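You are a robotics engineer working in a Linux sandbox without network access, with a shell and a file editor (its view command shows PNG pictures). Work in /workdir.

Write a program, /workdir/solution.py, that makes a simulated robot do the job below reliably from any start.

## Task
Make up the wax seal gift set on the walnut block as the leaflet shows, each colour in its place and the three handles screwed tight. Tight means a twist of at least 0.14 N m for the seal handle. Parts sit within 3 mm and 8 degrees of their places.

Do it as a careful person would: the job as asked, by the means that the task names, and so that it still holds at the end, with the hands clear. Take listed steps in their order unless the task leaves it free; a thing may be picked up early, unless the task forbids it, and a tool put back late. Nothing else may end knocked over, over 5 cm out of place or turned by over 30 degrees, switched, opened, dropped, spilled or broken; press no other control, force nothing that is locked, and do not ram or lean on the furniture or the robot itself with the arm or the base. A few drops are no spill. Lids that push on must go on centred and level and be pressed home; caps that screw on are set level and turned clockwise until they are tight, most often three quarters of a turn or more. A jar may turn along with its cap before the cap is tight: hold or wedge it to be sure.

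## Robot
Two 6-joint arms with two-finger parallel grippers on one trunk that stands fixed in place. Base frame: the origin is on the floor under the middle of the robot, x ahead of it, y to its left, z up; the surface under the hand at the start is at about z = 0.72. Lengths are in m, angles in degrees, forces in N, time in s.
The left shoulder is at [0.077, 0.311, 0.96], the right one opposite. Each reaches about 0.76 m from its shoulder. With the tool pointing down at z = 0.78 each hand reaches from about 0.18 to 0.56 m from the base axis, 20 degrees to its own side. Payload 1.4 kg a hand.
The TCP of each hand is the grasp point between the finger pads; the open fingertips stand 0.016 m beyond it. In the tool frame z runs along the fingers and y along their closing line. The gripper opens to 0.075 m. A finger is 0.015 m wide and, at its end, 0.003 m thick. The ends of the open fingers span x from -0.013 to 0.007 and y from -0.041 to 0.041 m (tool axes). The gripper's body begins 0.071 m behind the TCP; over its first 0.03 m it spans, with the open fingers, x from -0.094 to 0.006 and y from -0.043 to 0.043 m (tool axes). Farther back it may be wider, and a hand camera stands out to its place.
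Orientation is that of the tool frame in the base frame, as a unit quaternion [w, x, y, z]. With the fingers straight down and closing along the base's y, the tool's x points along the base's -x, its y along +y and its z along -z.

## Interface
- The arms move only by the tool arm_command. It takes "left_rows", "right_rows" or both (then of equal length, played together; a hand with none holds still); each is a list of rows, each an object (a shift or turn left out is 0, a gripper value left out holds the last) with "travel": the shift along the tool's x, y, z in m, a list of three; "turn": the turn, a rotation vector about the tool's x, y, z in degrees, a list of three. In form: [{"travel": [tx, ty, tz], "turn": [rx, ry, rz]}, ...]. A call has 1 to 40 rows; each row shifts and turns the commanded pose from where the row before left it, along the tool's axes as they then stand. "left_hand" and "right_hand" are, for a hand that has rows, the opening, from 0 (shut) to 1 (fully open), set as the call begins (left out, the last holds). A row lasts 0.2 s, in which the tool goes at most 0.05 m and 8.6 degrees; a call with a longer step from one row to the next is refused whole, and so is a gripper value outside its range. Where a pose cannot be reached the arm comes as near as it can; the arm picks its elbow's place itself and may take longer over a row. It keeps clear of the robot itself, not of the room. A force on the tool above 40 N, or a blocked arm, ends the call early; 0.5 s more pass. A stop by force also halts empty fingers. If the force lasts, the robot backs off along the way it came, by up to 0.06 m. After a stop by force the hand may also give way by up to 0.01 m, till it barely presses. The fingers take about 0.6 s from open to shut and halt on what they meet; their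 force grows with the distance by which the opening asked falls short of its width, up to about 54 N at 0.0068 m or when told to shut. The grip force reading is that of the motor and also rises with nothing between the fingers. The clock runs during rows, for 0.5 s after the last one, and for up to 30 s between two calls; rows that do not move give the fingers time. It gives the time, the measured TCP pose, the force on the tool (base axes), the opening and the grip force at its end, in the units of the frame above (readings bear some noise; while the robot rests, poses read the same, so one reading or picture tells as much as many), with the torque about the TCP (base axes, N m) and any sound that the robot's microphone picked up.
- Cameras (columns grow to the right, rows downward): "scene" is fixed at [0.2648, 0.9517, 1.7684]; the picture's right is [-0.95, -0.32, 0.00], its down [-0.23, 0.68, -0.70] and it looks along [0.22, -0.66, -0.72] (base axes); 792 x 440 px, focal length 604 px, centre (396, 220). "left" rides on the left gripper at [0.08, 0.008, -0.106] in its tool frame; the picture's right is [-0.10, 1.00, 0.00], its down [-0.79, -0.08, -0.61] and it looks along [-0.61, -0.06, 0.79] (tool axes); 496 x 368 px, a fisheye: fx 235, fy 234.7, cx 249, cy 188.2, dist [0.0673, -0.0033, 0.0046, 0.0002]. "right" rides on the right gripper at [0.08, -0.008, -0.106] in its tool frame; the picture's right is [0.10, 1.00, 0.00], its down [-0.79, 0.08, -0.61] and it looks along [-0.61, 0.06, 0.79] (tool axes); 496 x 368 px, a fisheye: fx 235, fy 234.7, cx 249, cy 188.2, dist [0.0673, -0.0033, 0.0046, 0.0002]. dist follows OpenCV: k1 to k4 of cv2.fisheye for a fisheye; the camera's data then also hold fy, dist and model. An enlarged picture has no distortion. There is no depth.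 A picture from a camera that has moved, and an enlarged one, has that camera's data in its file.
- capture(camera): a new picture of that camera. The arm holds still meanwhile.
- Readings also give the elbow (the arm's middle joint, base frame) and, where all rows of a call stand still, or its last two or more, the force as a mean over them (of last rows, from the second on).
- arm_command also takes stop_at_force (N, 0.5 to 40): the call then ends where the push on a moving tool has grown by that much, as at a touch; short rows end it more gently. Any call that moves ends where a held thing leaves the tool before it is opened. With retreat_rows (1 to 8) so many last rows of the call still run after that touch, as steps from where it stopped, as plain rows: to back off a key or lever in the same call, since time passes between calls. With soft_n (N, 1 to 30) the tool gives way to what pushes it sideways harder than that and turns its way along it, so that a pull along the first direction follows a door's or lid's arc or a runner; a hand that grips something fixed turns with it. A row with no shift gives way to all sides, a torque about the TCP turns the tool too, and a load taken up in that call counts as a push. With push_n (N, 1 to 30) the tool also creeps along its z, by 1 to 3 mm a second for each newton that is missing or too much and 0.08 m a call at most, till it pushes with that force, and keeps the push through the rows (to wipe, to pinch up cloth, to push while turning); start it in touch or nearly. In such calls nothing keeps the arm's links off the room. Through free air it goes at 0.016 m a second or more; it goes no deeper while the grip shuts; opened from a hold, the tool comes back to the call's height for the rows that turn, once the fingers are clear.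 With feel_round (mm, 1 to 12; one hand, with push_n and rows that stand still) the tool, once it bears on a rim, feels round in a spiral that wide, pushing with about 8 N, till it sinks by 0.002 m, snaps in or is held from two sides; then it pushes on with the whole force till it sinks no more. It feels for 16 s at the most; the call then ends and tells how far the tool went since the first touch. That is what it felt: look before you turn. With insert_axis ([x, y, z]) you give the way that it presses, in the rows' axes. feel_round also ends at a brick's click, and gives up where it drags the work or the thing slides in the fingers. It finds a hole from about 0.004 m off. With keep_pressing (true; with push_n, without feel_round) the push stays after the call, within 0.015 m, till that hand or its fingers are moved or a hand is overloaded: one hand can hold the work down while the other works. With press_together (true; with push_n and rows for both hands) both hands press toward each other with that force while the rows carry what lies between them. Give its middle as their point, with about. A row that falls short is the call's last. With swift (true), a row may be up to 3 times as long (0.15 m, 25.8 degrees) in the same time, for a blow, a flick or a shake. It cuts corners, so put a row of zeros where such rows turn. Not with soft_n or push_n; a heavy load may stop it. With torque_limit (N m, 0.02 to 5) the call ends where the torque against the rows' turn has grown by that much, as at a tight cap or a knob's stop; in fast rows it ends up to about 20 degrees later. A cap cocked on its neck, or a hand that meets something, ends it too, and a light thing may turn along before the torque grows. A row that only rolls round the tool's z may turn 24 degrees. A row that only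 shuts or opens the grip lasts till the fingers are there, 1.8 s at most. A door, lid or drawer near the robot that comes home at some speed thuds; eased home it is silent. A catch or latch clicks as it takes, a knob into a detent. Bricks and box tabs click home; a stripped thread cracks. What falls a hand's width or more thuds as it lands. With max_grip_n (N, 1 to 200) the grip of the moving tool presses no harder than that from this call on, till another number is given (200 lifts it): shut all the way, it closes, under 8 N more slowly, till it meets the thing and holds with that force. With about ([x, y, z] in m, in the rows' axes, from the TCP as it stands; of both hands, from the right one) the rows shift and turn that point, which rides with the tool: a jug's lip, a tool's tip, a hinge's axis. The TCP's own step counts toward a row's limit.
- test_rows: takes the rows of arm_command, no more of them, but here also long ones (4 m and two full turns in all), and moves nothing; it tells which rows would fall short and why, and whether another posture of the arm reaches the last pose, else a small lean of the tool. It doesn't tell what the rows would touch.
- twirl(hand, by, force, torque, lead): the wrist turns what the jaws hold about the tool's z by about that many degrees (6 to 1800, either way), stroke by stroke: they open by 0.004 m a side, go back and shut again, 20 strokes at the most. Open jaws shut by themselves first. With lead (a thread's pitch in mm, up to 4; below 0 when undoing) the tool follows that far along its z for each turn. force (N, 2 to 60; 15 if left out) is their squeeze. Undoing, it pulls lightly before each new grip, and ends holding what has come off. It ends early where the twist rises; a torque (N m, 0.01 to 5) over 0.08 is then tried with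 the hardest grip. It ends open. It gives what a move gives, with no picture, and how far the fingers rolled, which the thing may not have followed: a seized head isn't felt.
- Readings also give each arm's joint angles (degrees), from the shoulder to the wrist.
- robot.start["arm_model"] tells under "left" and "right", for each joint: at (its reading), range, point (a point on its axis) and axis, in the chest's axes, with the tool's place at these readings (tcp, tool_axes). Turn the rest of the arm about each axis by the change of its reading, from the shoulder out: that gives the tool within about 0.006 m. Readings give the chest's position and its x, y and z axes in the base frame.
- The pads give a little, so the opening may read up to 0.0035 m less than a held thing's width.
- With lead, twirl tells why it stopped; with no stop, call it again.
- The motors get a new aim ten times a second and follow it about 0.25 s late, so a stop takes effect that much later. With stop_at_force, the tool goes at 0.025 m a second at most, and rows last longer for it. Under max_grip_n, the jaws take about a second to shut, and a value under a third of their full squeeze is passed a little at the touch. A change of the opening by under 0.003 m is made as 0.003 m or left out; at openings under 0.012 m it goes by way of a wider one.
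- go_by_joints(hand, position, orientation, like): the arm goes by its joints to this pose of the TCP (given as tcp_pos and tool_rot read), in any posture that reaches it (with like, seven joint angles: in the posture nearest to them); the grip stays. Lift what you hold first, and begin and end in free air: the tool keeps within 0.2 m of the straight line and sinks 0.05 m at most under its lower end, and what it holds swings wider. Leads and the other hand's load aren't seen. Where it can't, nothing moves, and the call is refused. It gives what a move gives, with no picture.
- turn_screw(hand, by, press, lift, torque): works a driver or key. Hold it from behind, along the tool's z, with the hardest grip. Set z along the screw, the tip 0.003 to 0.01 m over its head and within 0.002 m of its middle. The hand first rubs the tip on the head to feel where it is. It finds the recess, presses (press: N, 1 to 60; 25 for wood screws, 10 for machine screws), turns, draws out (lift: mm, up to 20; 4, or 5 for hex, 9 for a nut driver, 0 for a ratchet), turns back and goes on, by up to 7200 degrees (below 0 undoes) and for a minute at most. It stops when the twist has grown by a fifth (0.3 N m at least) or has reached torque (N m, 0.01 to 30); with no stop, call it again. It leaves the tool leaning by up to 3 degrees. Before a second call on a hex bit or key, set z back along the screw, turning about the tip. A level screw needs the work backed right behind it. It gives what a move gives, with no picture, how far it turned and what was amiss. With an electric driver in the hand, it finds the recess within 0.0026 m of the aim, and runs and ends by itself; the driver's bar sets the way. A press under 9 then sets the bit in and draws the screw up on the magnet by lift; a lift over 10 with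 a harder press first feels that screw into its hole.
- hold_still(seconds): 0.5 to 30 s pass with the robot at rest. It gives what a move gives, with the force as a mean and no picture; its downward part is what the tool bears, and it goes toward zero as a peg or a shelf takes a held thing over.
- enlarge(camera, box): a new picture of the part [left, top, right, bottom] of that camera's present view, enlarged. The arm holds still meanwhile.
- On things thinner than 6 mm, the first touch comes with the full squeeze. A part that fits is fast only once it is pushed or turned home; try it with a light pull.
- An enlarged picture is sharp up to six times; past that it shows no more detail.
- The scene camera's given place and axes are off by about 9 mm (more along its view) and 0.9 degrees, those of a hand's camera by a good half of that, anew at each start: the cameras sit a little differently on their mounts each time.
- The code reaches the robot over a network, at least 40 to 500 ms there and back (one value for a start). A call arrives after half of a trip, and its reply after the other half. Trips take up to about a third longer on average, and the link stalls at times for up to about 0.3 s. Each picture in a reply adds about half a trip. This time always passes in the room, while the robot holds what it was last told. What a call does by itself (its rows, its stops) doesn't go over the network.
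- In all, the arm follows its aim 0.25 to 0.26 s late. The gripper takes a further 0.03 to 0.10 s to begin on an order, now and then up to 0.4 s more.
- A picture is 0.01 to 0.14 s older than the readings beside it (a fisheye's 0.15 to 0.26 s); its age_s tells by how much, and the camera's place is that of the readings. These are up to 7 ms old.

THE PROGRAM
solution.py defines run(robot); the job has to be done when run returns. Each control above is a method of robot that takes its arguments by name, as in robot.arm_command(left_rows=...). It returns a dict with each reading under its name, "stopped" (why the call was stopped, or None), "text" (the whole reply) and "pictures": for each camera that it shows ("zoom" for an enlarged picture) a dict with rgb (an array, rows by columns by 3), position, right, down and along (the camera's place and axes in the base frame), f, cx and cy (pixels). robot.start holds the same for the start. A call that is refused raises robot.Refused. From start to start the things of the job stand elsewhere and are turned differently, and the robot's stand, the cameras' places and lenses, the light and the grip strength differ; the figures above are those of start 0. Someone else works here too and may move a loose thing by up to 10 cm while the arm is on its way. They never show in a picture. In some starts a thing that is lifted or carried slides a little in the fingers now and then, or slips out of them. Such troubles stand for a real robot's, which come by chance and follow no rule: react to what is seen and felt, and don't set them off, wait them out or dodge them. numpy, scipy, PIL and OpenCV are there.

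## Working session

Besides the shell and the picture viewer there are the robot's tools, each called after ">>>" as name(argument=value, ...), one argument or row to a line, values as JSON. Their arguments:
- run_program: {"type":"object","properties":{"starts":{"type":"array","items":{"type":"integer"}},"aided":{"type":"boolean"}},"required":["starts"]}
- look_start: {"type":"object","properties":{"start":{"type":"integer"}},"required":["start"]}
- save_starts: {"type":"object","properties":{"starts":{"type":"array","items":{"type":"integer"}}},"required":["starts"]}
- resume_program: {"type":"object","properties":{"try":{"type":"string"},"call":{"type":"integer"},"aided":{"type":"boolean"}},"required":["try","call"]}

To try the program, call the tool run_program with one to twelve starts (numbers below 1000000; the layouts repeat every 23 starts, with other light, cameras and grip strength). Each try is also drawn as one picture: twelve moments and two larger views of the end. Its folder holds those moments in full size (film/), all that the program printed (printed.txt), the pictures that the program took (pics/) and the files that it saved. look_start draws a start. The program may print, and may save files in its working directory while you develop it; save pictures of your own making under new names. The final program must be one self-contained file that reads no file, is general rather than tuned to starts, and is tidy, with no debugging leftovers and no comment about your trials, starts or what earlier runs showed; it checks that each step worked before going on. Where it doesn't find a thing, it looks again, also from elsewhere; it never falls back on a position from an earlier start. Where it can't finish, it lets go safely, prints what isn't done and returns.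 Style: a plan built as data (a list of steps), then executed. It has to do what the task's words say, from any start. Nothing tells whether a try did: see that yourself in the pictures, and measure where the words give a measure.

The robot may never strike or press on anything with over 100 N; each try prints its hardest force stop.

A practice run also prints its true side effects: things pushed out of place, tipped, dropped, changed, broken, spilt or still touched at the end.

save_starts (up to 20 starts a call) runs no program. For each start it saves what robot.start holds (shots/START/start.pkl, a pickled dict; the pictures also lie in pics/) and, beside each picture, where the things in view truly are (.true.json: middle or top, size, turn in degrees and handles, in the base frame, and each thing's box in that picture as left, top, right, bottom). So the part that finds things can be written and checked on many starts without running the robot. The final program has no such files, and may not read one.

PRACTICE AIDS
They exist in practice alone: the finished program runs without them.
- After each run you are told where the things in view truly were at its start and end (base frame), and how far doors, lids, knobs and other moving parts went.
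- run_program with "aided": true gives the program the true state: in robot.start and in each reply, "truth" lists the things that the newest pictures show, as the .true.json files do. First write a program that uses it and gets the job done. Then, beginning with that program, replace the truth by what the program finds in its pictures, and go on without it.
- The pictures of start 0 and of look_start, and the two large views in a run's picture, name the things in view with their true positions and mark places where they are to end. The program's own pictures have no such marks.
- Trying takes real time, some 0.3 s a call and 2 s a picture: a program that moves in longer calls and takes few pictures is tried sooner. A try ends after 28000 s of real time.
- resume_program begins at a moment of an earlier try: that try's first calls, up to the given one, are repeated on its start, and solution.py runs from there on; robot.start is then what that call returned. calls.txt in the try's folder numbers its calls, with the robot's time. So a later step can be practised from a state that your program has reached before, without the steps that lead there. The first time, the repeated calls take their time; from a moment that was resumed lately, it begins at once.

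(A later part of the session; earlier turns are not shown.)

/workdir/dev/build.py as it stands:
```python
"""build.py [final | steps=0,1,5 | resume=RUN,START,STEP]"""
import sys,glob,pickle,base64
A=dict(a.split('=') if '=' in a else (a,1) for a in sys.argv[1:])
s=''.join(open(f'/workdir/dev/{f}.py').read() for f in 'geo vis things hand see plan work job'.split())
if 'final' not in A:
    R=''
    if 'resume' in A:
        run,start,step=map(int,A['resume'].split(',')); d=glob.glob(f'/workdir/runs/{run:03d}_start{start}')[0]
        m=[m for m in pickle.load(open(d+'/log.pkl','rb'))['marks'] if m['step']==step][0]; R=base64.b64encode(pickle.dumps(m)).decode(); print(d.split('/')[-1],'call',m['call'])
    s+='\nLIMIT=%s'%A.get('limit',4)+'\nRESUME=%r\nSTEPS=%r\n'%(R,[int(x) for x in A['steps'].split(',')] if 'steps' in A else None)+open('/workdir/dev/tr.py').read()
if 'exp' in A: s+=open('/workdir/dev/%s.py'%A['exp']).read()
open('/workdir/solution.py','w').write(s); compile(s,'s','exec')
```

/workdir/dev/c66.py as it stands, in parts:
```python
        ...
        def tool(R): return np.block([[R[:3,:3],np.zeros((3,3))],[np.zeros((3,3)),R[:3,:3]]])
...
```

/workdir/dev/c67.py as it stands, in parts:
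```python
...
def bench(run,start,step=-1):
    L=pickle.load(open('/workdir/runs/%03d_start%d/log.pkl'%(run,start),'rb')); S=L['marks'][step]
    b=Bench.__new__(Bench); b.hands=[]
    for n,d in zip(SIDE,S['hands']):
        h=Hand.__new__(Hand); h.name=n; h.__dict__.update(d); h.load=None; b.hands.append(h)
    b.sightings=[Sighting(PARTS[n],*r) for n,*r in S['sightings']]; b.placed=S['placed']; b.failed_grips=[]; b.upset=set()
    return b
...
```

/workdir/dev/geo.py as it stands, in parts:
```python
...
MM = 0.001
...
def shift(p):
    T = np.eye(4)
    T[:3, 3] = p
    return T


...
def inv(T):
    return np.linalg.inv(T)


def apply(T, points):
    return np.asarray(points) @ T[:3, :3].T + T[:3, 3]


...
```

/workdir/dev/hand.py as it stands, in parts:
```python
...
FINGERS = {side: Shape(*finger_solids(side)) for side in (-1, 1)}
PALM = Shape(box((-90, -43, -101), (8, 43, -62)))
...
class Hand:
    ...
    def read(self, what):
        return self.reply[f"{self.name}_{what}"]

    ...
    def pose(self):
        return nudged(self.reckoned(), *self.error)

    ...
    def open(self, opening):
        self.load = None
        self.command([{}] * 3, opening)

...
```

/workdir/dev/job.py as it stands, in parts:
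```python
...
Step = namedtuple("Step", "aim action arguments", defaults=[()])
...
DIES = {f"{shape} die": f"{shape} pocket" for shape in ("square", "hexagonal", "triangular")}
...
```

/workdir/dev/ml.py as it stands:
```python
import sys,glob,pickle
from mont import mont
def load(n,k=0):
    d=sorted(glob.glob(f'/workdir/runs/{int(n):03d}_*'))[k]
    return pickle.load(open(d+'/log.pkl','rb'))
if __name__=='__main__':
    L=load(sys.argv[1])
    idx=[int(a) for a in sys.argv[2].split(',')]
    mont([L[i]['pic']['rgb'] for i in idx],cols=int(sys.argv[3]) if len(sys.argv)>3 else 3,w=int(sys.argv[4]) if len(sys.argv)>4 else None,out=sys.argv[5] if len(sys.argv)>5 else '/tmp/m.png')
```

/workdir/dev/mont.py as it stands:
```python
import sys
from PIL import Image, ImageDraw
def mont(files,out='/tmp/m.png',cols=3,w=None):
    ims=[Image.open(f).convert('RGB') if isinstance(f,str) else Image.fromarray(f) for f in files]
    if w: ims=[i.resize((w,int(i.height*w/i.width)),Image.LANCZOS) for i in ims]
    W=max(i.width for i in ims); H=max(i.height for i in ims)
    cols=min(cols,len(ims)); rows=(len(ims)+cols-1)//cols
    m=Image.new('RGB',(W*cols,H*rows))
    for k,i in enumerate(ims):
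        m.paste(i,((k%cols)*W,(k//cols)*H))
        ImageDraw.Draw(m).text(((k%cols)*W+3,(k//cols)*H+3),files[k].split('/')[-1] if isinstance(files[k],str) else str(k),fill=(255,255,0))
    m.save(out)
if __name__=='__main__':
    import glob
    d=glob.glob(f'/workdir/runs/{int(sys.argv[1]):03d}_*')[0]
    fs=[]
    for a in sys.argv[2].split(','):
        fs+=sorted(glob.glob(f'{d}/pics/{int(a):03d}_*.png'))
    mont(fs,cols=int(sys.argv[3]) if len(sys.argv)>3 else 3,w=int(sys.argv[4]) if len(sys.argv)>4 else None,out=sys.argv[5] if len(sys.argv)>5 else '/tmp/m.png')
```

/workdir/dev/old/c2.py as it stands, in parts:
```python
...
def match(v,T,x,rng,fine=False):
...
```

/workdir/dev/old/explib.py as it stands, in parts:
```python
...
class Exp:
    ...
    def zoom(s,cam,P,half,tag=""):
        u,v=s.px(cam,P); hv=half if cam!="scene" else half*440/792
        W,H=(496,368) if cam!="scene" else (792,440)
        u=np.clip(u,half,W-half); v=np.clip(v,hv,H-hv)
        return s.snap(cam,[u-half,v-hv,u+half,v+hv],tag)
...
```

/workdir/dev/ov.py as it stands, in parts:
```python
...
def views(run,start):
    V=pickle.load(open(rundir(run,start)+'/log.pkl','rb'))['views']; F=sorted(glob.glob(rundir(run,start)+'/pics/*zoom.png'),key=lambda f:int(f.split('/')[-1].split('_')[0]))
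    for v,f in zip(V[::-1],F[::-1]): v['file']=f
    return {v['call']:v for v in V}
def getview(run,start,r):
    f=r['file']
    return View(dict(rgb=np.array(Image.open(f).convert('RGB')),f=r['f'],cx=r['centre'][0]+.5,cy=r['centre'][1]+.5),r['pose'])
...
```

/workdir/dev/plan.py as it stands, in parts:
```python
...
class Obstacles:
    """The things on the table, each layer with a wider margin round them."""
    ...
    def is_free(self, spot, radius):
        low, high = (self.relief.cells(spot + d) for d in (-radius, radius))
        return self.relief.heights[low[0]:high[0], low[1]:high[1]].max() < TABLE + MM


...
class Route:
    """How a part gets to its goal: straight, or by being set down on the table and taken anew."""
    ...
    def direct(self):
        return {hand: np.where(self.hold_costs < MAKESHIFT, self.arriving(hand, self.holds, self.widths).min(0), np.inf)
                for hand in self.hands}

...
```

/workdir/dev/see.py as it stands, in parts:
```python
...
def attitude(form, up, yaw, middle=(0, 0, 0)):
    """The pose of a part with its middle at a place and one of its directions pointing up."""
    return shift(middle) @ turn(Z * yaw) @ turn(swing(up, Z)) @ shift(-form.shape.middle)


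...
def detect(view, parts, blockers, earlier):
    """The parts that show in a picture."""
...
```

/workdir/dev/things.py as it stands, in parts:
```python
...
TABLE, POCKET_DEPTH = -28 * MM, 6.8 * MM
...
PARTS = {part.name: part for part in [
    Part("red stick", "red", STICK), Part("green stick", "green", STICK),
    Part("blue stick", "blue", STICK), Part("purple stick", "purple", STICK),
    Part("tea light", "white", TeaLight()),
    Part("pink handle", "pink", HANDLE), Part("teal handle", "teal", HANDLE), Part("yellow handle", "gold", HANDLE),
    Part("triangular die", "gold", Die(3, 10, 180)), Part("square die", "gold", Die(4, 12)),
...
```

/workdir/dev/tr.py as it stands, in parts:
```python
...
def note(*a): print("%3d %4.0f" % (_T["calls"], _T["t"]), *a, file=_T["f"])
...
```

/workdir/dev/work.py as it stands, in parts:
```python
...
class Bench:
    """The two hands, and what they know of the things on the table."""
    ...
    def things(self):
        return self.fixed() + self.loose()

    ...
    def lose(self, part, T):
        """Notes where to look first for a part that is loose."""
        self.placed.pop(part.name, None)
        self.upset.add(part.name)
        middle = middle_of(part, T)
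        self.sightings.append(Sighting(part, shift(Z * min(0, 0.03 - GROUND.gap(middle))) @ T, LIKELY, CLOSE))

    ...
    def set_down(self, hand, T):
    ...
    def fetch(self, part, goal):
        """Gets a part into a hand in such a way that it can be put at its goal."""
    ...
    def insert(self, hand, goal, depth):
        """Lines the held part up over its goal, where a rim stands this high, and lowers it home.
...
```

```bash
cd /workdir/dev; sed -n 275,400p work.py | head -5; grep -n "def " work.py | head -60; sed -n 28,260p work.py
```

```text
            found = self.search(hand, middle_of(part, seen.pose), 0.075)
            found = [s for s in found if s.part is part and s.score > max(LIKELY, 0.5 * seen.score)]
            if all(part.form.apart(s.pose, seen.pose) > 60 for s in found):
                self.failed_grips.append(seen.pose @ take.grip)
            if found:
10:def seat_of(pocket):
14:def highest_corner(form, T, goal):
20:def spiral(radius):
25:def resting_pose(hand):
32:    def __init__(self, robot):
37:    def fixed(self, but=()):
40:    def loose(self, but=None):
44:    def things(self):
49:    def travel(self, hand, T, opening=None):
56:    def fly(self, hand, T, opening=None):
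63:    def park(self, hand):
68:    def withdraw(self, hand):
76:    def observe(self, hand, point, radius, doubtful=(), anchor=True, by_board=False):
90:    def search(self, hand, point, radius):
95:        def in_plain_view(s):
100:        def worth(s):
110:    def face(self, point, distance, aside=0):
128:    def look_at(self, point, distance, radius, aside=0):
132:    def look_again(self, point):
138:    def take_bearings(self, hand, point, distance, aside):
154:    def find_block(self):
173:    def survey(self, aside=0):
178:    def find(self, part):
201:    def watch(self, hand, spot=None, first=False):
214:    def sits(self, view, hand, name, slack=0):
220:    def amiss(self, *names, slack=0):
234:    def check(self, *names):
245:    def lose(self, part, T):
254:    def approach(self, part, goal):
261:            def surcharge(candidate, T):
286:    def scoop(self, hand, form, grip, take):
298:    def draw_near(self, rake, T):
304:    def pick_up(self, part, goal):
337:    def release(self, hand):
341:    def set_down(self, hand, T):
355:    def fetch(self, part, goal):
368:    def gather(self):
370:        def awkward(point):
383:    def insert(self, hand, goal, depth):
391:        def above(height):
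418:    def put(self, name, goal, depth):
426:    def lay(self, name, pocket):
433:    def recover(self):
449:    def put_aside(self, hand):
458:    def in_sight(self, eye, name, die, radius):
463:    def stroke(self, name, die):
484:    def examine(self, hand, name, die):
495:    def is_down(self, name, die):
498:    def rehearse(self, hand, poses, name, die):
510:    def twist(self, hand, poses, piece):
518:    def screw_on(self, name, die):

class Bench:
    """The two hands, and what they know of the things on the table."""

    def __init__(self, robot):
        self.hands = [Hand(robot, name) for name in SIDE]
        self.sightings, self.placed, self.upset = [], {}, set()
        self.failed_grips, self.misses, self.blocked = [], Counter(), []

    def fixed(self, but=()):
        return [(PARTS[name].form.shape, T) for name, T in self.placed.items() if name not in but]

    def loose(self, but=None):
        others = [s for s in self.sightings if not (but and s.part is but.part and rivals(s, but))]
        return [(s.part.form.shape, s.pose) for s in others if s.score > LIKELY]

    def things(self):
        return self.fixed() + self.loose()

    # Getting about

    def travel(self, hand, T, opening=None):
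        """Brings a hand to a pose, with the other hand out of the way."""
        for other in self.hands:
            if other is not hand:
                self.park(other)
        self.fly(hand, T, opening)

    def fly(self, hand, T, opening=None):
        """Moves as high over the things as it has to."""
        obstacles, hand.error = Obstacles(self.things()), np.zeros((2, 3))
        paths = [hand.arc(*[shift(Z * max(0, level - P[2, 3])) @ P for P in (hand.pose, T)], T)
                 for level in (-1, 0.06, 0.1, 0.14, 0.19)]
        hand.follow(min(paths, key=lambda path: obstacles.risk(hand, path, max(opening or 0, hand.width))), opening=opening)

    def park(self, hand):
        if not hand.parked:
            self.fly(hand, resting_pose(hand))
            hand.parked = True

    def withdraw(self, hand):
        """Draws a hand back from a thing: upward, or else along its fingers, if that leaves the elbow better bent."""
        up, back = hovering(hand.pose, HOVER), hand.pose @ shift(-HOVER * Z)
        elbows = [joint_angles(hand.name, hand.as_read(T))[2] for T in (up, back)]
        hand.move(up if hand.room(up) > 5 and elbows[0] > min(elbows[1] - 2, BENT_ELBOW - 7) else back)

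    # Looking

    def observe(self, hand, point, radius, doubtful=(), anchor=True, by_board=False):
        """Takes a picture, and corrects the hand's pose by the block and the parts that are surely in their places.

        If asked to, it makes do with the board where the block does not show."""
        view, sure = hand.look(point, radius), [name for name in self.placed if name not in doubtful]
        blockers = hand.gripper() + hand.carried() + self.loose() + self.fixed(but=sure)
        tool, shown = localise(view, hand.pose, point, self.fixed(but=doubtful), blockers)
        if shown:
            hand.correct(tool, anchor=anchor and shown > 0.25)
        elif by_board and (found := orient(view, hand.pose, point, self.fixed(), blockers)):
            hand.correct(*found)
        view.pose, view.shows_block = hand.pose @ hand.mount, shown > 0
        return view

    def search(self, hand, point, radius):
        """Looks for loose parts round a point and brings the sightings up to date."""
        view, blockers = self.observe(hand, point, radius, by_board=True), hand.gripper() + self.fixed()
        found = detect(view, [p for p in PARTS.values() if p.name not in self.placed], blockers, self.sightings)

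        def in_plain_view(s):
            corners = apply(s.pose, s.part.form.shape.corners)
            return (length(corners - view.eye).max() < CLOSE + 0.05 and view.shows(view.pixels(corners), 15).all()
                    and view.hidden(corners + 4 * MM * Z, blockers + [(RAISED, HERE)]).mean() < 0.2)

        def worth(s):
            return s.score / (s.distance + 0.3)

        self.sightings = [s for s in self.sightings if not in_plain_view(s)]
        for new in found:
            older = [s for s in self.sightings if s not in found and rivals(s, new)]
            if all(worth(new) > 0.8 * worth(s) for s in older):
                self.sightings = [s for s in self.sightings if s not in older] + [new]
        return found

    def face(self, point, distance, aside=0):
        """Brings the hand that has the best view of a point there."""
        things, options = self.fixed() + [(RAISED, HERE)], []
        things = [(shape, T) for shape, T in things if shape.distance(apply(inv(T), point)) > 0]
        obstacles = Obstacles(self.things())
        for hand in self.hands:
            across = max(0, -SIDE[hand.name] * apply(inv(hand.base), point)[1])
            for cost, T in hand.vantages(point, distance, aside):
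                eye = (T @ hand.mount)[:3, 3]
                cost += any(shape.entry(apply(inv(P), eye), apply(inv(P), point[None])) < 0.9 for shape, P in things)
                cost += 10 * obstacles.risk_at(T, hand.width) + 0.3 * hand.parked + 3 * across
                options.append((cost, hand, T))
        if not options:
            return None
        _, hand, T = min(options, key=lambda o: o[0])
        self.travel(hand, T)
        return hand

    def look_at(self, point, distance, radius, aside=0):
        hand = self.face(point, distance, aside)
        return self.search(hand, point, radius) if hand else []

    def look_again(self, point):
        """Takes what has been seen only poorly for mere hints, and looks what really lies round a point."""
        for s in self.sightings:
            s.score = s.score if s.score > CERTAIN else min(s.score, LIKELY)
        self.look_at(point, 0.22, 0.12)

    def take_bearings(self, hand, point, distance, aside):
        """Searches a picture for the whole block, and tells whether the hand has learnt from it."""
        for _, T in hand.vantages(point, distance, aside)[:1]:
            hand.follow(hand.arc(T))
            view = hand.look(point, 0.19)
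            block, score = max((fit(view, FIXTURE, T, 3, 10, hand.gripper(), view.likeness("pale"), 14)
                                for T in search_block(view, point)), key=lambda f: f[1])
            if score > 0.45 and (not hand.anchors or alike(block, HERE, 60, 12)):
                tool = inv(block) @ hand.pose
                if not hand.anchors:
                    hand.base = inv(shift(block[:3, 3]) @ turn(Z * bearing(block[:3, 0])))
                hand.correct(tool)
                hand.error = np.zeros((2, 3))
                return True
        return False

    def find_block(self):
        """Each hand finds how its camera sits, and sees the block from several sides."""
        for hand in self.hands:
            hand.follow(hand.arc(resting_pose(hand)), opening=FULL_OPENING)
        for hand in self.hands:
            calibrated = bool(hand.anchors) or hand.calibrate()
            for x, y, aside in ((0.54, 0.03, 0), (0.54, 0.03, 20), (0.5, 0.2, 0), (0.5, -0.12, 0), (0.38, 0.03, 0)):
                point = np.array([x, y * SIDE[hand.name], 0.72 - TABLE])
                if not calibrated:
                    hand.follow(hand.arc(tool_pose([0.35, point[1] + 0.15 * SIDE[hand.name], 0.96], aside)))
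                    calibrated = hand.calibrate()
                if calibrated and not hand.anchors:
                    self.take_bearings(hand, point, 0.42, aside)
            if not hand.anchors:
                raise Setback("the block was not found")
            for distance, aside in ((0.32, 35), (0.32, -35), (0.25, 0)):
                self.take_bearings(hand, np.zeros(3), distance, aside * SIDE[hand.name])
            self.park(hand)

    def survey(self, aside=0):
        for x, y in ((0.11, 0.13), (0.11, 0.39), (-0.16, 0.39), (-0.16, 0.13),
                     (-0.16, -0.13), (-0.16, -0.39), (0.11, -0.39), (0.11, -0.13)):
            self.look_at(np.array([x, y, -15 * MM]), 0.36, 0.165, aside)

    def find(self, part):
        """Looks closely wherever a part may be, from several sides, till it is seen well."""
        for aside, enough in ((0, 0.38), (35, 0.32), (-35, 0.26)):
            tried = []
            if aside:
                self.survey(aside / 2)
            for _ in range(5):
                leads = [s for s in self.sightings if s.part.colour == part.colour
                         and all(length(middle_of(s.part, s.pose) - p) > 0.03 for p in tried)]
                if not leads:
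                    break
                lead = max(leads, key=lambda s: s.score + 1 if s.part is part else s.distance - s.score)
                spot = middle_of(lead.part, lead.pose)
                found = self.look_at(spot, 0.2, 0.06 if lead.score > LIKELY else 0.12, aside)
                good = [s for s in found if s.part is part and s.score > enough]
                if good:
                    return max(good, key=lambda s: s.score)
                near = [s for s in found if s.part.colour == part.colour and length(middle_of(s.part, s.pose) - spot) < 0.03]
                if not any(s.score > LIKELY for s in near):
                    self.look_at(spot, 0.34, 0.17, aside)
                tried.append(spot)
        raise Setback(f"the {part.name} was not found")

    def watch(self, hand, spot=None, first=False):
        """Looks how the part sits in the fingers, and tells its pose. Over a spot of the block, the block has to show too."""
        part, hold, _ = hand.load
        view = self.observe(hand, middle_of(part, hand.pose @ inv(hold)) if spot is None else spot, part.form.shape.radius + 0.03)
        if spot is not None and not view.shows_block:
            raise Setback(f"the block does not show under the {part.name}")
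        T, score = in_fingers(view, part, hand.pose @ inv(hold), hand.pose, hand.gripper() + self.fixed(),
                              firm=part.form is HANDLE and not first)
        if score < 0.22:
            raise Setback(f"the {part.name} does not show in the fingers")
        hand.load = hand.load._replace(hold=inv(T) @ hand.pose)
        return T

    def sits(self, view, hand, name, slack=0):
        """Whether a picture shows a part where it was put."""
        part, goal = PARTS[name], self.placed[name]
        T, score = at_goal(view, part, goal, hand.gripper() + self.fixed([name]))
        return score > 0.3 and astray(view, part.form, T, goal) < part.form.play + slack

    def amiss(self, *names, slack=0):
        """The parts that are not in their places, after looks from other sides too where that is in doubt."""
        places = {name: middle_of(PARTS[name], self.placed[name]) for name in names if name in self.placed}
        amiss = []
        for half in (-1, 1):
            doubtful = [name for name in places if places[name][1] * half > 0]
            for aside in (0, 35, -35):
                middle = np.mean([places[name] for name in doubtful], 0) if doubtful else None
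                if doubtful and (hand := self.face(middle, 0.24, aside)):
                    view = self.observe(hand, middle, 0.085, doubtful)
                    doubtful = [name for name in doubtful if not self.sits(view, hand, name, slack)]
            amiss += doubtful
        return amiss

    def check(self, *names):
        """A part that is out of place counts as loose again; a handle, or a die under one, as not yet tight."""
        amiss = self.amiss(*names)
        for name, T in [(name, self.placed[name]) for name in amiss]:
            handles = {other for other, P in self.placed.items() if PARTS[other].form is HANDLE and length(P[:2, 3] - T[:2, 3]) < 0.01}
            self.upset |= handles
            if not handles:
                self.lose(PARTS[name], T)
        if amiss:
            raise Setback(f"not in place: {', '.join(amiss)}")

    def lose(self, part, T):
        """Notes where to look first for a part that is loose."""
        self.placed.pop(part.name, None)
        self.upset.add(part.name)
        middle = middle_of(part, T)
        self.sightings.append(Sighting(part, shift(Z * min(0, 0.03 - GROUND.gap(middle))) @ T, LIKELY, CLOSE))

    # Handling

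    def approach(self, part, goal):
        """Brings an open hand over a part, ready for a grip from which there is a way to the goal.

        With every new look it becomes less ready to change over to another grip. A grip from over which the part
        looks quite different, or does not show, counts as failed."""
        seen, hand, route = self.find(part), None, Route(part.form, goal, self.hands)
        for resolve in (0, 1.5, 3, 6, 9, 12, 15):
```

View /tmp/m.png

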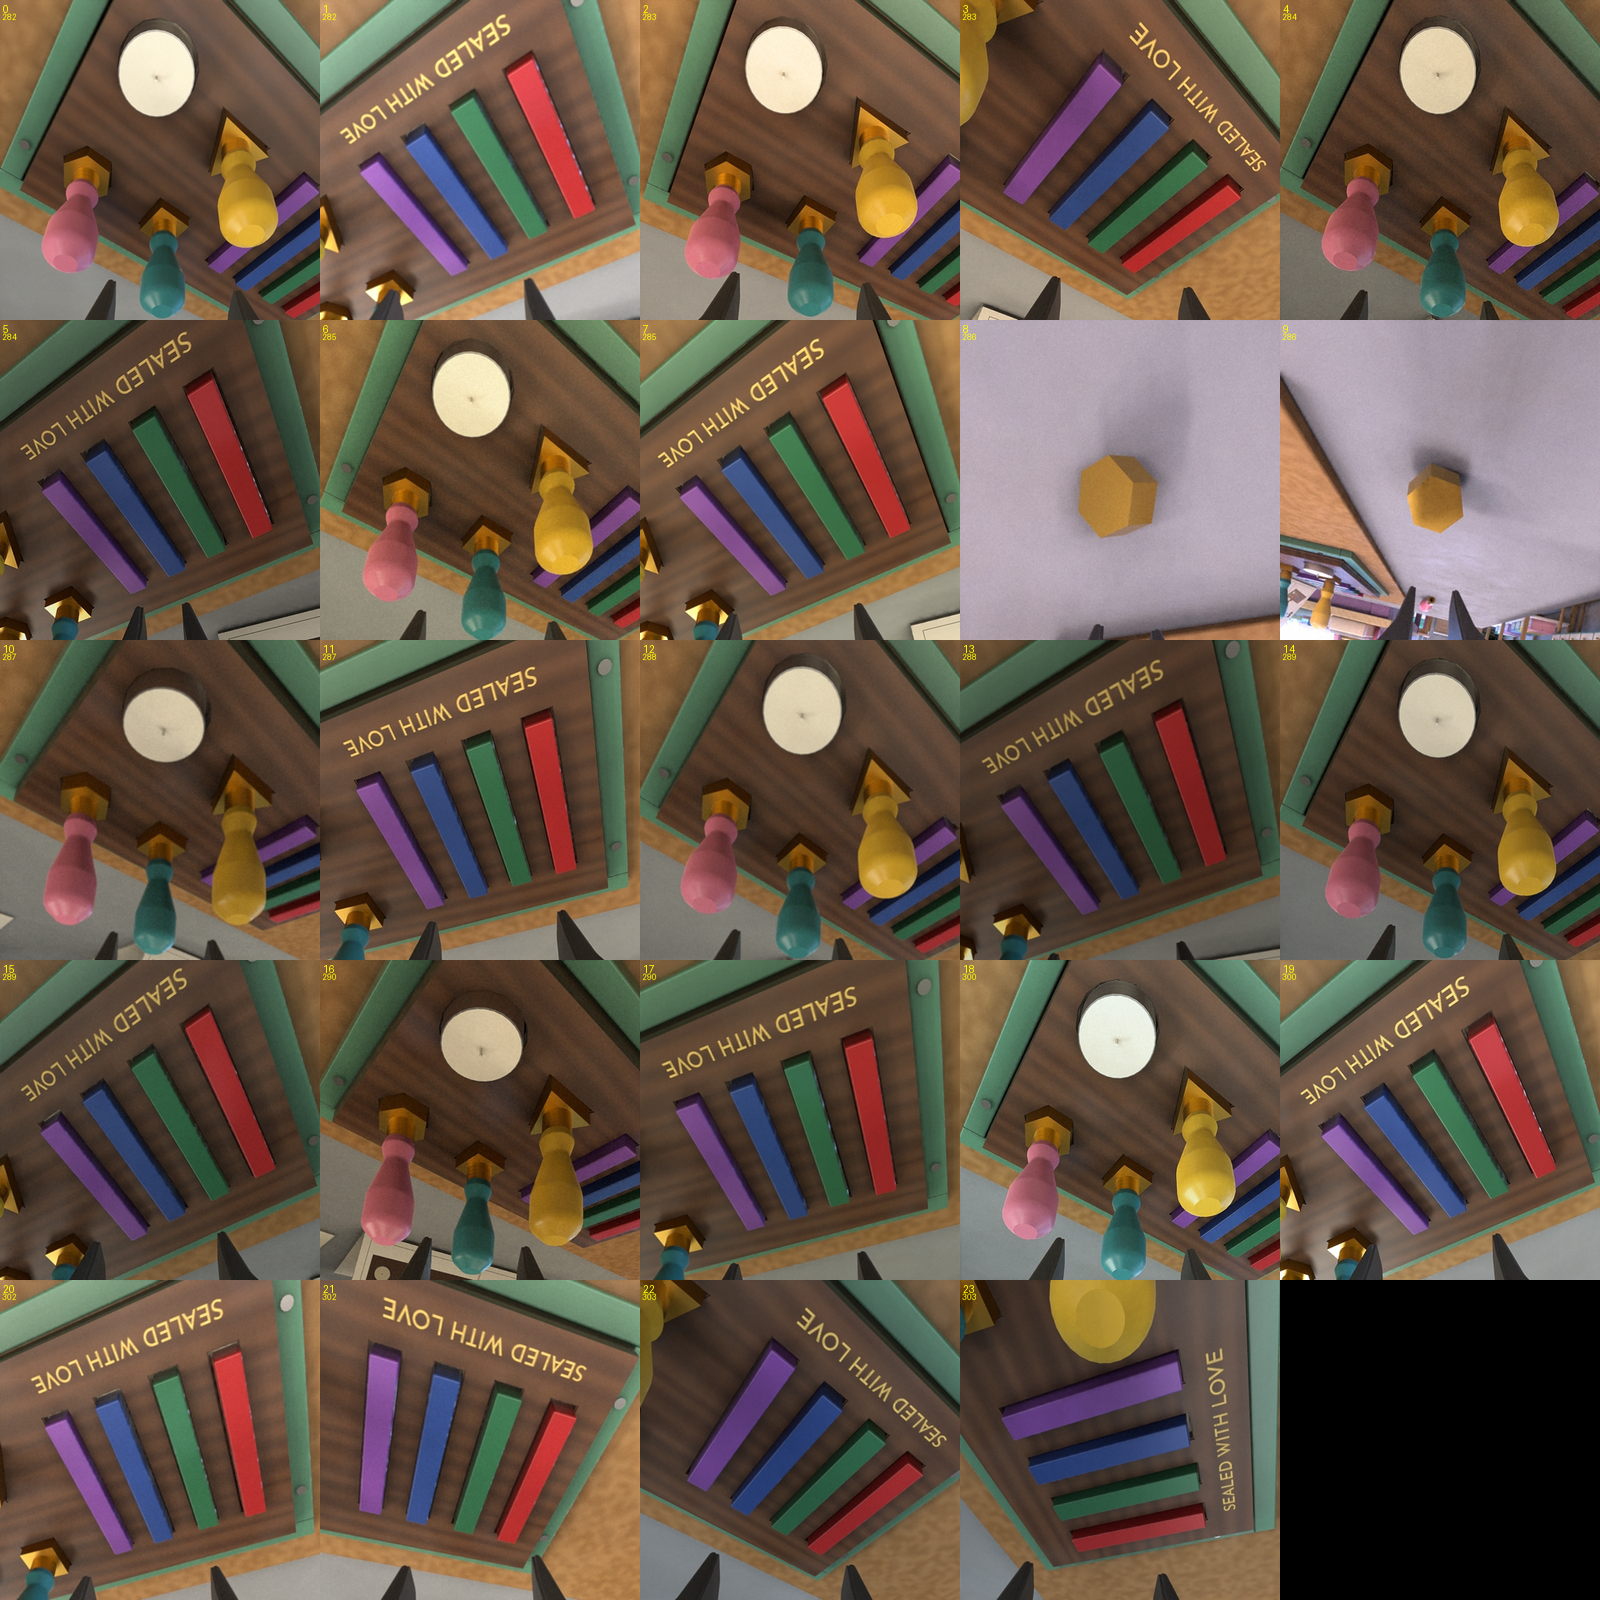

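```bash
cd /workdir/dev; cat lib.py; cat c119.py; cat fv.py; cat > /tmp/e.py <<'E'
import sys,glob; sys.path.insert(0,'/workdir/dev')
from mont import mont
from PIL import Image, ImageDraw; import numpy as np
ims=[]
for s in (302,303):
    F=sorted(glob.glob(f'/workdir/runs/054_start{s}/pics/*zoom.png'),key=lambda f:int(f.split('/')[-1].split('_')[0]))
    for f in F[-5:-1]:
        ims.append(np.array(Image.open(f).convert('RGB').resize((400,400))))
mont(ims,cols=4,w=300)
E
python3 /tmp/e.py; ls /workdir/runs | sed 's/_start.*//' | uniq -c | tail -14; df -h /workdir | tail -1
```

```text
import os
for _f in ('geo','vis','things','hand','see','plan','work','job','dbg'): exec(open('/workdir/dev/'+_f+'.py').read())
from ml import *
np.set_printoptions(precision=2,suppress=True,linewidth=200)
def LV(l): return View(l['pic'],l['pose'])
def loadrun(name): return pickle.load(open(glob.glob(f'/workdir/runs/{name}*/log.pkl')[0],'rb'))
"""roughness where a stud should show"""
from fv import *
import gc
FLIP=turn(X*180,8*MM*Z); STUD=Shape(PARTS['square die'].form.shape.solids[1])
def rough(v,T):
    m=silhouette(v,[(STUD,T)])>0
    b=v.tone[...,0][m]
    return np.ptp(np.percentile(b,[5,95])) if m.sum()>10 else np.nan, m.sum()
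rows=[]
for c,f,pose in pickle.load(open('c118.pkl','rb')):
    v=View(pic(f),pose); part=PARTS['hexagonal die']; like=colour_map(v,'gold',True); spot=np.array([-.199,-.339,-.015])
    s=max((judge(v,part,attitude(part.form,up,yaw,spot),like,np.ones_like(like),[]) for up in tilted(140,[0]) for yaw in range(0,360,15)),key=lambda s:s.score)
    print('UPSIDE DOWN',c,'%.2f'%s.score,rough(v,s.pose@FLIP),'facing %.2f'%(unit(v.eye-spot)@s.pose[:3,2]))
for run in (44,46,47,48,50):
  for d in sorted(glob.glob('/workdir/runs/%03d_start*'%run)):
    if not os.path.exists(d+'/log.pkl'): continue
    start=d.split('start')[-1]; gc.collect()
    for c,r in views(run,start).items():
        I=[(n,T,q) for n,T,q in r['items'] if 'die' in n and not r['load'] and n not in r.get('placed',{})]
        if I:
            v=getview(0,0,r)
            for n,T,q in I:
                mid=middle_of(PARTS[n],T); facing=unit(v.eye-mid)@T[:3,2]
                rows.append((f'{run}/{start}/{c}',n,q,length(v.eye-mid),facing,angle(T[:3,2],Z),*rough(v,T if facing>0 else T@FLIP)))
pickle.dump(rows,open('c119.pkl','wb'))
for nm,sel in (('close stud',lambda r:r[3]<.3 and r[4]>0 and r[2]>.38),('far stud',lambda r:r[3]>=.3 and r[4]>0 and r[2]>.38),('close base',lambda r:r[3]<.3 and r[4]<-.3 and r[2]>.3),('far base',lambda r:r[3]>=.3 and r[4]<-.3 and r[2]>.3)):
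    A=[r for r in rows if sel(r)]
    if A: print(nm,len(A),np.nanpercentile([r[6] for r in A],[0,1,5,25,50,75,95,100]))
print(*[[round(x,2) if not isinstance(x,str) else x for x in map(lambda x:x if isinstance(x,str) else float(x),r)] for r in sorted((r for r in rows if r[3]<.3 and r[4]>0 and r[2]>.38),key=lambda r:r[6])[:12]],sep='\n')
print('tilt>110',[(r[0],round(float(r[2]),2),round(float(r[5]))) for r in rows if r[5]>110])
"""views of a final-build run, from the readings"""
from ov import *
import json
def cam(j): return frame(Rotation.from_matrix(np.array([j[k] for k in ('right','down','along')]).T).as_matrix(), j['position'])
def pic(f): return dict(json.load(open(f.replace('.png','.json'))),rgb=np.array(Image.open(f).convert('RGB')))
def files(run,start):
    d=rundir(run,start); C=[int(l.split()[0]) for l in open(d+'/calls.txt') if 'enlarge' in l]
    F=sorted(glob.glob(d+'/pics/*zoom.png'),key=lambda f:int(f.split('/')[-1].split('_')[0])); return dict(zip(C[::-1],F[::-1]))
     10 040
     10 041
     10 042
      4 043
     10 044
     10 045
     10 046
     10 047
     10 048
      1 049
     10 050
     10 051
     10 052
     12 054
/dev/vda        252G   13G   69G  16% /
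```

View /tmp/m.png

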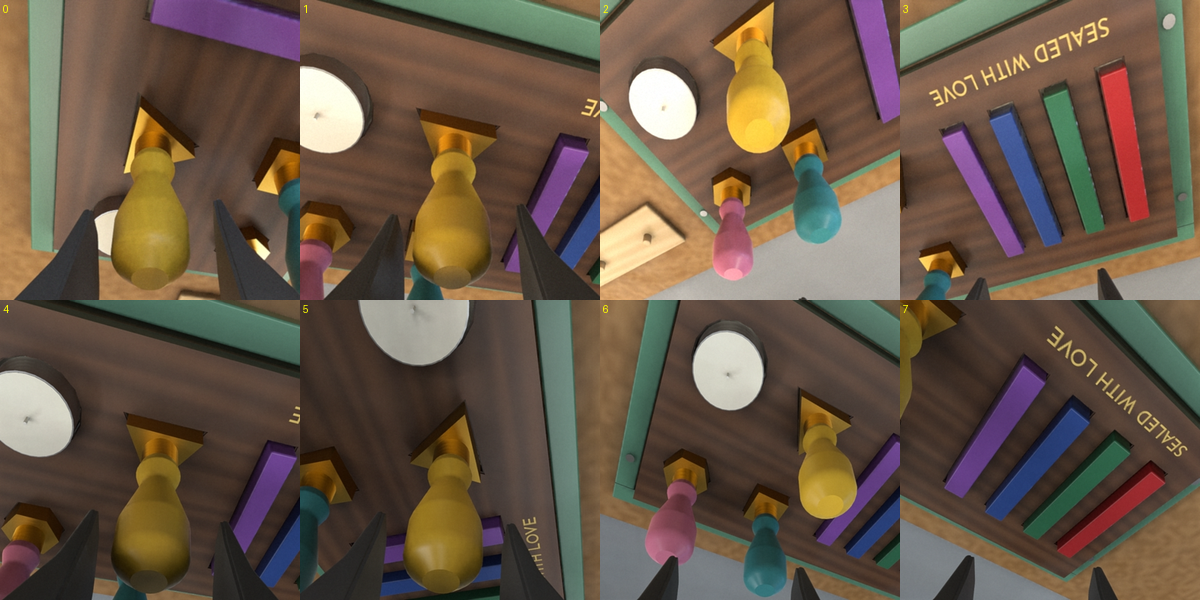

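```bash
cd /workdir/dev; cat > c121.py <<'E'
"""c121.py SRC OUT: detect on recorded search views"""
import sys,gc,re
from ov import *
src,out=sys.argv[1:3]
for f in ('things','hand','see'): exec(open(f'{src}/{f}.py').read())
R={}
for run in (47,48,50):
  for d in sorted(glob.glob('/workdir/runs/%03d_start*'%run)):
    if not os.path.exists(d+'/log.pkl'): continue
    start=d.split('start')[-1]; V=views(run,start)
    calls=[int(l.split()[0]) for l in open(d+'/trace.txt') if re.match(r'\s*\d+\s+\d+\s+see',l) and ('die' in l or 'square' in l or 'hexag' in l or 'triang' in l or int(l.split()[0])%3==0)]
    for c in calls:
        if c not in V: continue
        r=V[c]; v=getview(0,0,r); tool=v.pose@inv(r['mount']); placed=r.get('placed',{})
        B=[(FINGERS[s],tool@shift(s*Y*r['width']/2)) for s in (-1,1)]+[(PALM,tool)]+[(PARTS[n].form.shape,T) for n,T in placed.items()]
        R[run,start,c]=[(s.part.name,s.pose,float(s.score),float(s.distance)) for s in detect(v,[p for p in PARTS.values() if p.name not in placed],B,[])]
        del v; gc.collect()
    pickle.dump(R,open(out,'wb')); print(run,start,len(R),flush=True)
E
export OMP_NUM_THREADS=1; (python3 c121.py old/v053 /tmp/r_old.pkl > /tmp/r_old.log 2>&1 &) ; (python3 c121.py . /tmp/r_new.pkl > /tmp/r_new.log 2>&1 &); sleep 240; tail -3 /tmp/r_old.log /tmp/r_new.log; cat e13.py; cat sb.sh
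```

```text
import pickle
def run(robot):
    L=[]; rng=np.random.default_rng(3)
    H=[Hand(robot,n) for n in SIDE]
    for h in H: h.follow(h.arc(tool_pose([0.3, 0.45 * SIDE[h.name], 0.96])))
    for h in H:
        n=0
        while n<(600 if h.name=='left' else 200):
            p=np.array([rng.uniform(.22,.38),rng.uniform(-.05,.5)*SIDE[h.name],rng.uniform(.725,.86)])
            d=p-hub(h.name); T=tool_pose(p,np.degrees(np.arctan2(d[1],d[0])),rng.uniform(-35,55))@turn(X*rng.uniform(-60,60))@turn(Z*rng.uniform(-115,115))
            if h.room(T)<5 or apply(T,BODY.corners)[:,2].min()<0.72: continue
            if apply(T,BODY.corners)[:,0].min()>0.24: continue
            n+=1; path=h.arc(shift(Z*0.12)@T); path=path[2:-1:3]+[path[-1],T]
            S=inv(np.array([h.reading]+path[:-1]))@np.array(path)
            try: t=robot.test_rows(**{h.name+'_rows':[{"travel":s[:3,3].tolist(),"turn":turn_of(s).tolist()} for s in S]})['text']
            except robot.Refused as e: t='REFUSED '+str(e)
            L.append((h.name,T,t,len(S)))
    pickle.dump(L,open('log.pkl','wb'))
#!/bin/bash
# sb.sh RUN START [before after]: the trace round each setback
grep -v -E "anchor|settle|loc q|board q| lag |RECOVER $" /workdir/runs/$(printf %03d $1)_start$2/trace.txt | grep -B${3:-6} -A${4:-3} "SETBACK" | cut -c1-175tail: option used in invalid context -- 3
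```

```bash
cd /workdir/dev; tail -n 3 /tmp/r_old.log; tail -n 3 /tmp/r_new.log; sed -n 1,45p see.py; sed -n 254,286p work.py; cat > e14.py <<'E'


def _overturn(bench, k):
    part, rng = PARTS[list(DIES)[k]], np.random.default_rng(int(abs(bench.hands[0].base[1, 3]) * 1e4) + k + _T["calls"])
    obstacles = Obstacles(bench.things())
    for _ in range(200):
        spot = apply(bench.hands[0].base, [rng.uniform(0.27, 0.36), rng.uniform(-0.36, 0.36), 0])
        if not obstacles.is_free(spot, 0.06):
            continue
        goal = attitude(part.form, part.form.rests[2], rng.uniform(0, 360), spot)
        goal = shift(Z * (TABLE + 0.5 * MM - apply(goal, part.form.shape.corners)[:, 2].min())) @ goal
        route = Route(part.form, goal, bench.hands, obstacles)
        if min(route.direct[h].min() for h in bench.hands) < 3:
            break
    hand, T = bench.fetch(part, goal)
    bench.set_down(hand, T)
    note("OVERTURNED", part.name, _p(T))
    bench.sightings = [s for s in bench.sightings if s.part is not part]
    bench.lose(part, shift(T[:3, 3] * [1, 1, 0] + TABLE * Z))
    bench.failed_grips.clear()


PLAN = PLAN[:2] + [s for k, (name, pocket) in enumerate(DIES.items()) for s in (
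    Step("overturn " + name, _overturn, (k,)), Step(f"the {name} in the {pocket}", Bench.lay, (name, pocket)))]
ROUNDS = (4,)
E
```

```text
47 227 183
47 228 210
47 229 229
47 227 183
47 228 210
47 229 229


# ---------------------------------------------------------------- finding things

NEAREST, CLOSE, LIKELY, CERTAIN = 0.02, 0.3, 0.25, 0.45


@dataclass(eq=False)
class Sighting:
    part: Part
    pose: np.ndarray
    score: float
    distance: float


def middle_of(part, T):
    return apply(T, part.form.shape.middle)


def rivals(a, b):
    """Whether two sightings are accounts of the same thing."""
    reach = 0.55 * (a.part.form.shape.radius + b.part.form.shape.radius)
    return a.part.colour == b.part.colour and length(middle_of(a.part, a.pose) - middle_of(b.part, b.pose)) < reach


def nearest_turn(form, goal, T):
    return max(goal @ form.turns, key=lambda G: (G[:3, :3] * T[:3, :3]).sum())


def attitude(form, up, yaw, middle=(0, 0, 0)):
    """The pose of a part with its middle at a place and one of its directions pointing up."""
    return shift(middle) @ turn(Z * yaw) @ turn(swing(up, Z)) @ shift(-form.shape.middle)


def silhouette(view, things, size=None, corner=0, scale=1):
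    mask = np.zeros(size or view.rgb.shape[:2], np.uint8)
    for shape, T in things:
        for solid in shape.solids:
            points = apply(T, solid.corners)
            if ((points - view.eye) @ view.pose[:3, 2]).min() < NEAREST:
                points = apply(T, spread(*solid.ends, 0.01)[0])
                points = points[(points - view.eye) @ view.pose[:3, 2] > NEAREST]
            if len(points):
                pixels = (view.pixels(points) - corner) * scale
                cv2.fillConvexPoly(mask, cv2.convexHull(np.int32(np.rint(8 * pixels))), 1, shift=3)
    def approach(self, part, goal):
        """Brings an open hand over a part, ready for a grip from which there is a way to the goal.

        With every new look it becomes less ready to change over to another grip. A grip from over which the part
        looks quite different, or does not show, counts as failed."""
        seen, hand, route = self.find(part), None, Route(part.form, goal, self.hands)
        for resolve in (0, 1.5, 3, 6, 9, 12, 15):
            def surcharge(candidate, T):
                failed = sum(3.0 * alike(T, other, 25, 25) for other in self.failed_grips)
                return failed - (0 if candidate is not hand else resolve * alike(hovering(T, HOVER), hand.pose, 20, 14))

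            route.obstacles = Obstacles(self.fixed() + self.loose(but=seen))
            take = route.take(seen.pose, surcharge)
            if take.cost == np.inf:
                self.look_again(middle_of(part, seen.pose))
                raise Setback(f"there is no way to grip the {part.name}")
            over = hovering(seen.pose @ take.grip, HOVER)
            if take.hand is hand and alike(over, hand.pose, 20, 14):
                return take, seen, route
            hand = take.hand
            self.travel(hand, over, take.opening)
            found = self.search(hand, middle_of(part, seen.pose), 0.075)
            found = [s for s in found if s.part is part and s.score > max(LIKELY, 0.5 * seen.score)]
            if all(part.form.apart(s.pose, seen.pose) > 60 for s in found):
                self.failed_grips.append(seen.pose @ take.grip)
            if found:
                seen = max(found, key=lambda s: s.score)
            else:
                self.lose(part, seen.pose)
                seen, hand = self.find(part), None
        raise Setback(f"the {part.name} is not seen the same way twice")

    def scoop(self, hand, form, grip, take):
```

```bash
cd /workdir/dev; python3 build.py limit=12 exp=e14
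```

```text
(no output)
```

>>> run_program(
  starts=[286,1,5,17],
  aided=true,
)

```text
start 286: the program ran to its end; ended at 1215 s after 692 calls; force stops 0; side effects: none; picture: runs/056_start286/film.png
truly, at the start (base frame, m): square seal die middle [0.397, -0.039, 0.741], turned 130.0 degrees; hexagonal seal die middle [0.378, -0.215, 0.732], turned 137.0 degrees; triangular seal die middle [0.447, -0.245, 0.741], turned -139.0 degrees; sealing wax stick middle [0.465, 0.415, 0.736], turned -85.0 degrees; sealing wax stick middle [0.494, 0.328, 0.736], turned -104.0 degrees; sealing wax stick middle [0.381, 0.345, 0.734], turned 67.0 degrees; sealing wax stick middle [0.375, 0.219, 0.734], turned -105.0 degrees; tea light middle [0.507, 0.493, 0.737], turned -117.0 degrees; seal handle middle [0.588, -0.309, 0.732], turned 123.0 degrees; seal handle middle [0.714, -0.033, 0.732], turned -99.0 degrees; seal handle middle [0.387, 0.081, 0.736], turned 143.0 degrees; walnut gift block middle [0.515, 0.125, 0.738], turned -90.0 degrees; seal set kit board middle [0.515, 0.125, 0.732], turned -90.0 degrees
truly, at the end (base frame, m): square seal die middle [0.552, 0.084, 0.753], turned 0.0 degrees; hexagonal seal die middle [0.552, 0.025, 0.753], turned -90.0 degrees; triangular seal die middle [0.489, 0.085, 0.753], turned -90.0 degrees; sealing wax stick middle [0.465, 0.415, 0.736], turned -85.0 degrees; sealing wax stick middle [0.494, 0.328, 0.736], turned -104.0 degrees; sealing wax stick middle [0.381, 0.345, 0.734], turned 67.0 degrees; sealing wax stick middle [0.375, 0.219, 0.734], turned -105.0 degrees; tea light middle [0.507, 0.493, 0.737], turned -117.0 degrees; seal handle middle [0.588, -0.309, 0.732], turned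 123.0 degrees; seal handle middle [0.714, -0.033, 0.732], turned -99.0 degrees; seal handle middle [0.387, 0.081, 0.736], turned 143.0 degrees; folded blue t-shirt middle [0.29, -0.647, 0.751], turned -89.0 degrees; folded blue t-shirt middle [0.294, -0.654, 0.73], turned -91.0 degrees; round stamp middle [0.46, -0.57, 0.736], turned -90.0 degrees; walnut gift block middle [0.515, 0.125, 0.738], turned -90.0 degrees
Setback on the way to overturn hexagonal die: the hexagonal die has slipped

start 1: the program ran to its end; ended at 899 s after 505 calls; force stops 0; side effects: none; picture: runs/056_start1/film.png
truly, at the start (base frame, m): square seal die middle [0.631, -0.363, 0.732], turned 136.0 degrees; hexagonal seal die middle [0.61, -0.279, 0.741], turned 50.0 degrees; triangular seal die middle [0.489, -0.151, 0.741], turned 179.0 degrees; sealing wax stick middle [0.498, 0.31, 0.736], turned -87.0 degrees; sealing wax stick middle [0.562, 0.378, 0.736], turned -173.0 degrees; sealing wax stick middle [0.442, 0.223, 0.736], turned -170.0 degrees; sealing wax stick middle [0.378, 0.399, 0.727], turned -4.0 degrees; tea light middle [0.546, 0.237, 0.737], turned 45.0 degrees; seal handle middle [0.389, -0.137, 0.738], turned 148.0 degrees; seal handle middle [0.377, -0.281, 0.734], turned -155.0 degrees; seal handle middle [0.499, -0.348, 0.738], turned -130.0 degrees; folded blue t-shirt middle [0.29, -0.747, 0.751], turned -89.0 degrees; round stamp middle [0.46, -0.67, 0.736], turned -90.0 degrees; walnut gift block middle [0.515, 0.025, 0.738], turned -90.0 degrees; seal set kit board middle [0.515, 0.025, 0.732], turned -90.0 degrees; folded blue t-shirt middle [0.294, -0.754, 0.73], turned -91.0 degrees
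truly, at the end (base frame, m): square seal die middle [0.32, 0.254, 0.732], turned -167.0 degrees; hexagonal seal die middle [0.551, -0.075, 0.753], turned 90.0 degrees; triangular seal die middle [0.481, -0.019, 0.753], turned 150.0 degrees; sealing wax stick middle [0.498, 0.31, 0.736], turned -87.0 degrees; sealing wax stick middle [0.562, 0.378, 0.736], turned -173.0 degrees; sealing wax stick middle [0.442, 0.223, 0.736], turned -170.0 degrees; sealing wax stick middle [0.378, 0.399, 0.727], turned -4.0 degrees; tea light middle [0.546, 0.237, 0.737], turned 45.0 degrees; seal handle middle [0.389, -0.137, 0.738], turned 148.0 degrees; seal handle middle [0.377, -0.281, 0.734], turned -155.0 degrees; seal handle middle [0.499, -0.348, 0.738], turned -131.0 degrees; round stamp middle [0.46, -0.67, 0.736], turned -90.0 degrees; folded blue t-shirt middle [0.29, -0.747, 0.751], turned -89.0 degrees; folded blue t-shirt middle [0.294, -0.754, 0.73], turned -91.0 degrees
Setback on the way to the square die in the square pocket: the square die has slipped
Setback on the way to the square die in the square pocket: the square die has slipped
Setback on the way to the square die in the square pocket: the fingers have missed the square die
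Setback on the way to the square die in the square pocket: the fingers have missed the square die
Setback on the way to the triangular die in the triangular pocket: the triangular die has slipped
Not done: the square die in the square pocket

start 5: the program ran to its end; ended at 970 s after 601 calls; force stops 0; side effects: none; picture: runs/056_start5/film.png
truly, at the start (base frame, m): square seal die middle [0.628, -0.286, 0.741], turned -38.0 degrees; hexagonal seal die middle [0.614, -0.364, 0.741], turned -111.0 degrees; triangular seal die middle [0.509, -0.332, 0.741], turned 164.0 degrees; sealing wax stick middle [0.46, 0.315, 0.727], turned -84.0 degrees; sealing wax stick middle [0.594, 0.301, 0.735], turned -53.0 degrees; sealing wax stick middle [0.426, 0.079, 0.736], turned -87.0 degrees; sealing wax stick middle [0.492, 0.213, 0.736], turned -29.0 degrees; tea light middle [0.376, 0.186, 0.728], turned -57.0 degrees; seal handle middle [0.602, -0.296, 0.741], turned -161.0 degrees; seal handle middle [0.389, -0.306, 0.738], turned 119.0 degrees; seal handle middle [0.464, -0.417, 0.741], turned -104.0 degrees; folded blue t-shirt middle [0.29, -0.847, 0.751], turned -89.0 degrees; round stamp middle [0.46, -0.77, 0.736], turned -90.0 degrees; folded blue t-shirt middle [0.294, -0.854, 0.73], turned -91.0 degrees; embossing roller carrier plate middle [0.66, 0.715, 0.865], slid to 0.0 (shut 0.0, open 0.25)
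truly, at the end (base frame, m): square seal die middle [0.552, -0.114, 0.753], turned 0.0 degrees; hexagonal seal die middle [0.552, -0.175, 0.753], turned -90.0 degrees; triangular seal die middle [0.481, -0.119, 0.753], turned 150.0 degrees; sealing wax stick middle [0.46, 0.315, 0.727], turned -84.0 degrees; sealing wax stick middle [0.594, 0.301, 0.735], turned -53.0 degrees; sealing wax stick middle [0.426, 0.079, 0.736], turned -87.0 degrees; sealing wax stick middle [0.492, 0.213, 0.736], turned -29.0 degrees; tea light middle [0.376, 0.186, 0.728], turned -57.0 degrees; seal handle middle [0.602, -0.296, 0.741], turned -160.0 degrees; seal handle middle [0.389, -0.306, 0.738], turned 119.0 degrees; seal handle middle [0.465, -0.417, 0.741], turned -104.0 degrees; round stamp middle [0.46, -0.77, 0.736], turned -90.0 degrees
truly, parts that move: embossing roller carrier plate slides from 0 (shut) to 250 (open) mm: 0 at the start, 0 to 0 on the way, 0 at the end
Setback on the way to the square die in the square pocket: the fingers have missed the square die
Setback on the way to the square die in the square pocket: the fingers have missed the square die
Setback on the way to overturn hexagonal die: the hexagonal die has slipped
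Setback on the way to overturn triangular die: the triangular die has slipped

start 17: the program ran to its end; ended at 952 s after 584 calls; force stops 0; side effects: none; picture: runs/056_start17/film.png
truly, at the start (base frame, m): square seal die middle [0.403, -0.121, 0.741], turned 28.0 degrees; hexagonal seal die middle [0.381, -0.298, 0.732], turned -17.0 degrees; triangular seal die middle [0.458, -0.315, 0.732], turned 100.0 degrees; sealing wax stick middle [0.43, 0.366, 0.736], turned -130.0 degrees; sealing wax stick middle [0.383, 0.151, 0.734], turned 149.0 degrees; sealing wax stick middle [0.508, 0.462, 0.733], turned 132.0 degrees; sealing wax stick middle [0.377, 0.463, 0.727], turned -85.0 degrees; tea light middle [0.611, 0.392, 0.737], turned 40.0 degrees; seal handle middle [0.292, -0.17, 0.732], turned 151.0 degrees; seal handle middle [0.484, -0.187, 0.741], turned -158.0 degrees; seal handle middle [0.655, -0.222, 0.732], turned 87.0 degrees; folded blue t-shirt middle [0.29, -0.697, 0.751], turned -89.0 degrees; folded blue t-shirt middle [0.294, -0.704, 0.73], turned -91.0 degrees; round stamp middle [0.46, -0.62, 0.736], turned -90.0 degrees
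truly, at the end (base frame, m): square seal die middle [0.552, 0.034, 0.753], turned 90.0 degrees; hexagonal seal die middle [0.552, -0.025, 0.753], turned -30.0 degrees; triangular seal die middle [0.488, 0.035, 0.753], turned -90.0 degrees; sealing wax stick middle [0.43, 0.366, 0.736], turned -130.0 degrees; sealing wax stick middle [0.373, 0.149, 0.733], turned 144.0 degrees; sealing wax stick middle [0.508, 0.462, 0.733], turned 132.0 degrees; sealing wax stick middle [0.377, 0.463, 0.727], turned -85.0 degrees; tea light middle [0.611, 0.392, 0.737], turned 40.0 degrees; seal handle middle [0.292, -0.17, 0.732], turned 151.0 degrees; seal handle middle [0.484, -0.187, 0.741], turned -158.0 degrees; seal handle middle [0.655, -0.222, 0.732], turned 87.0 degrees; round stamp middle [0.46, -0.62, 0.736], turned -90.0 degrees; folded blue t-shirt middle [0.29, -0.697, 0.751], turned -89.0 degrees; folded blue t-shirt middle [0.294, -0.704, 0.73], turned -91.0 degrees
Setback on the way to the square die in the square pocket: the square die is not seen the same way twice
Setback on the way to the square die in the square pocket: the square die has slipped
```

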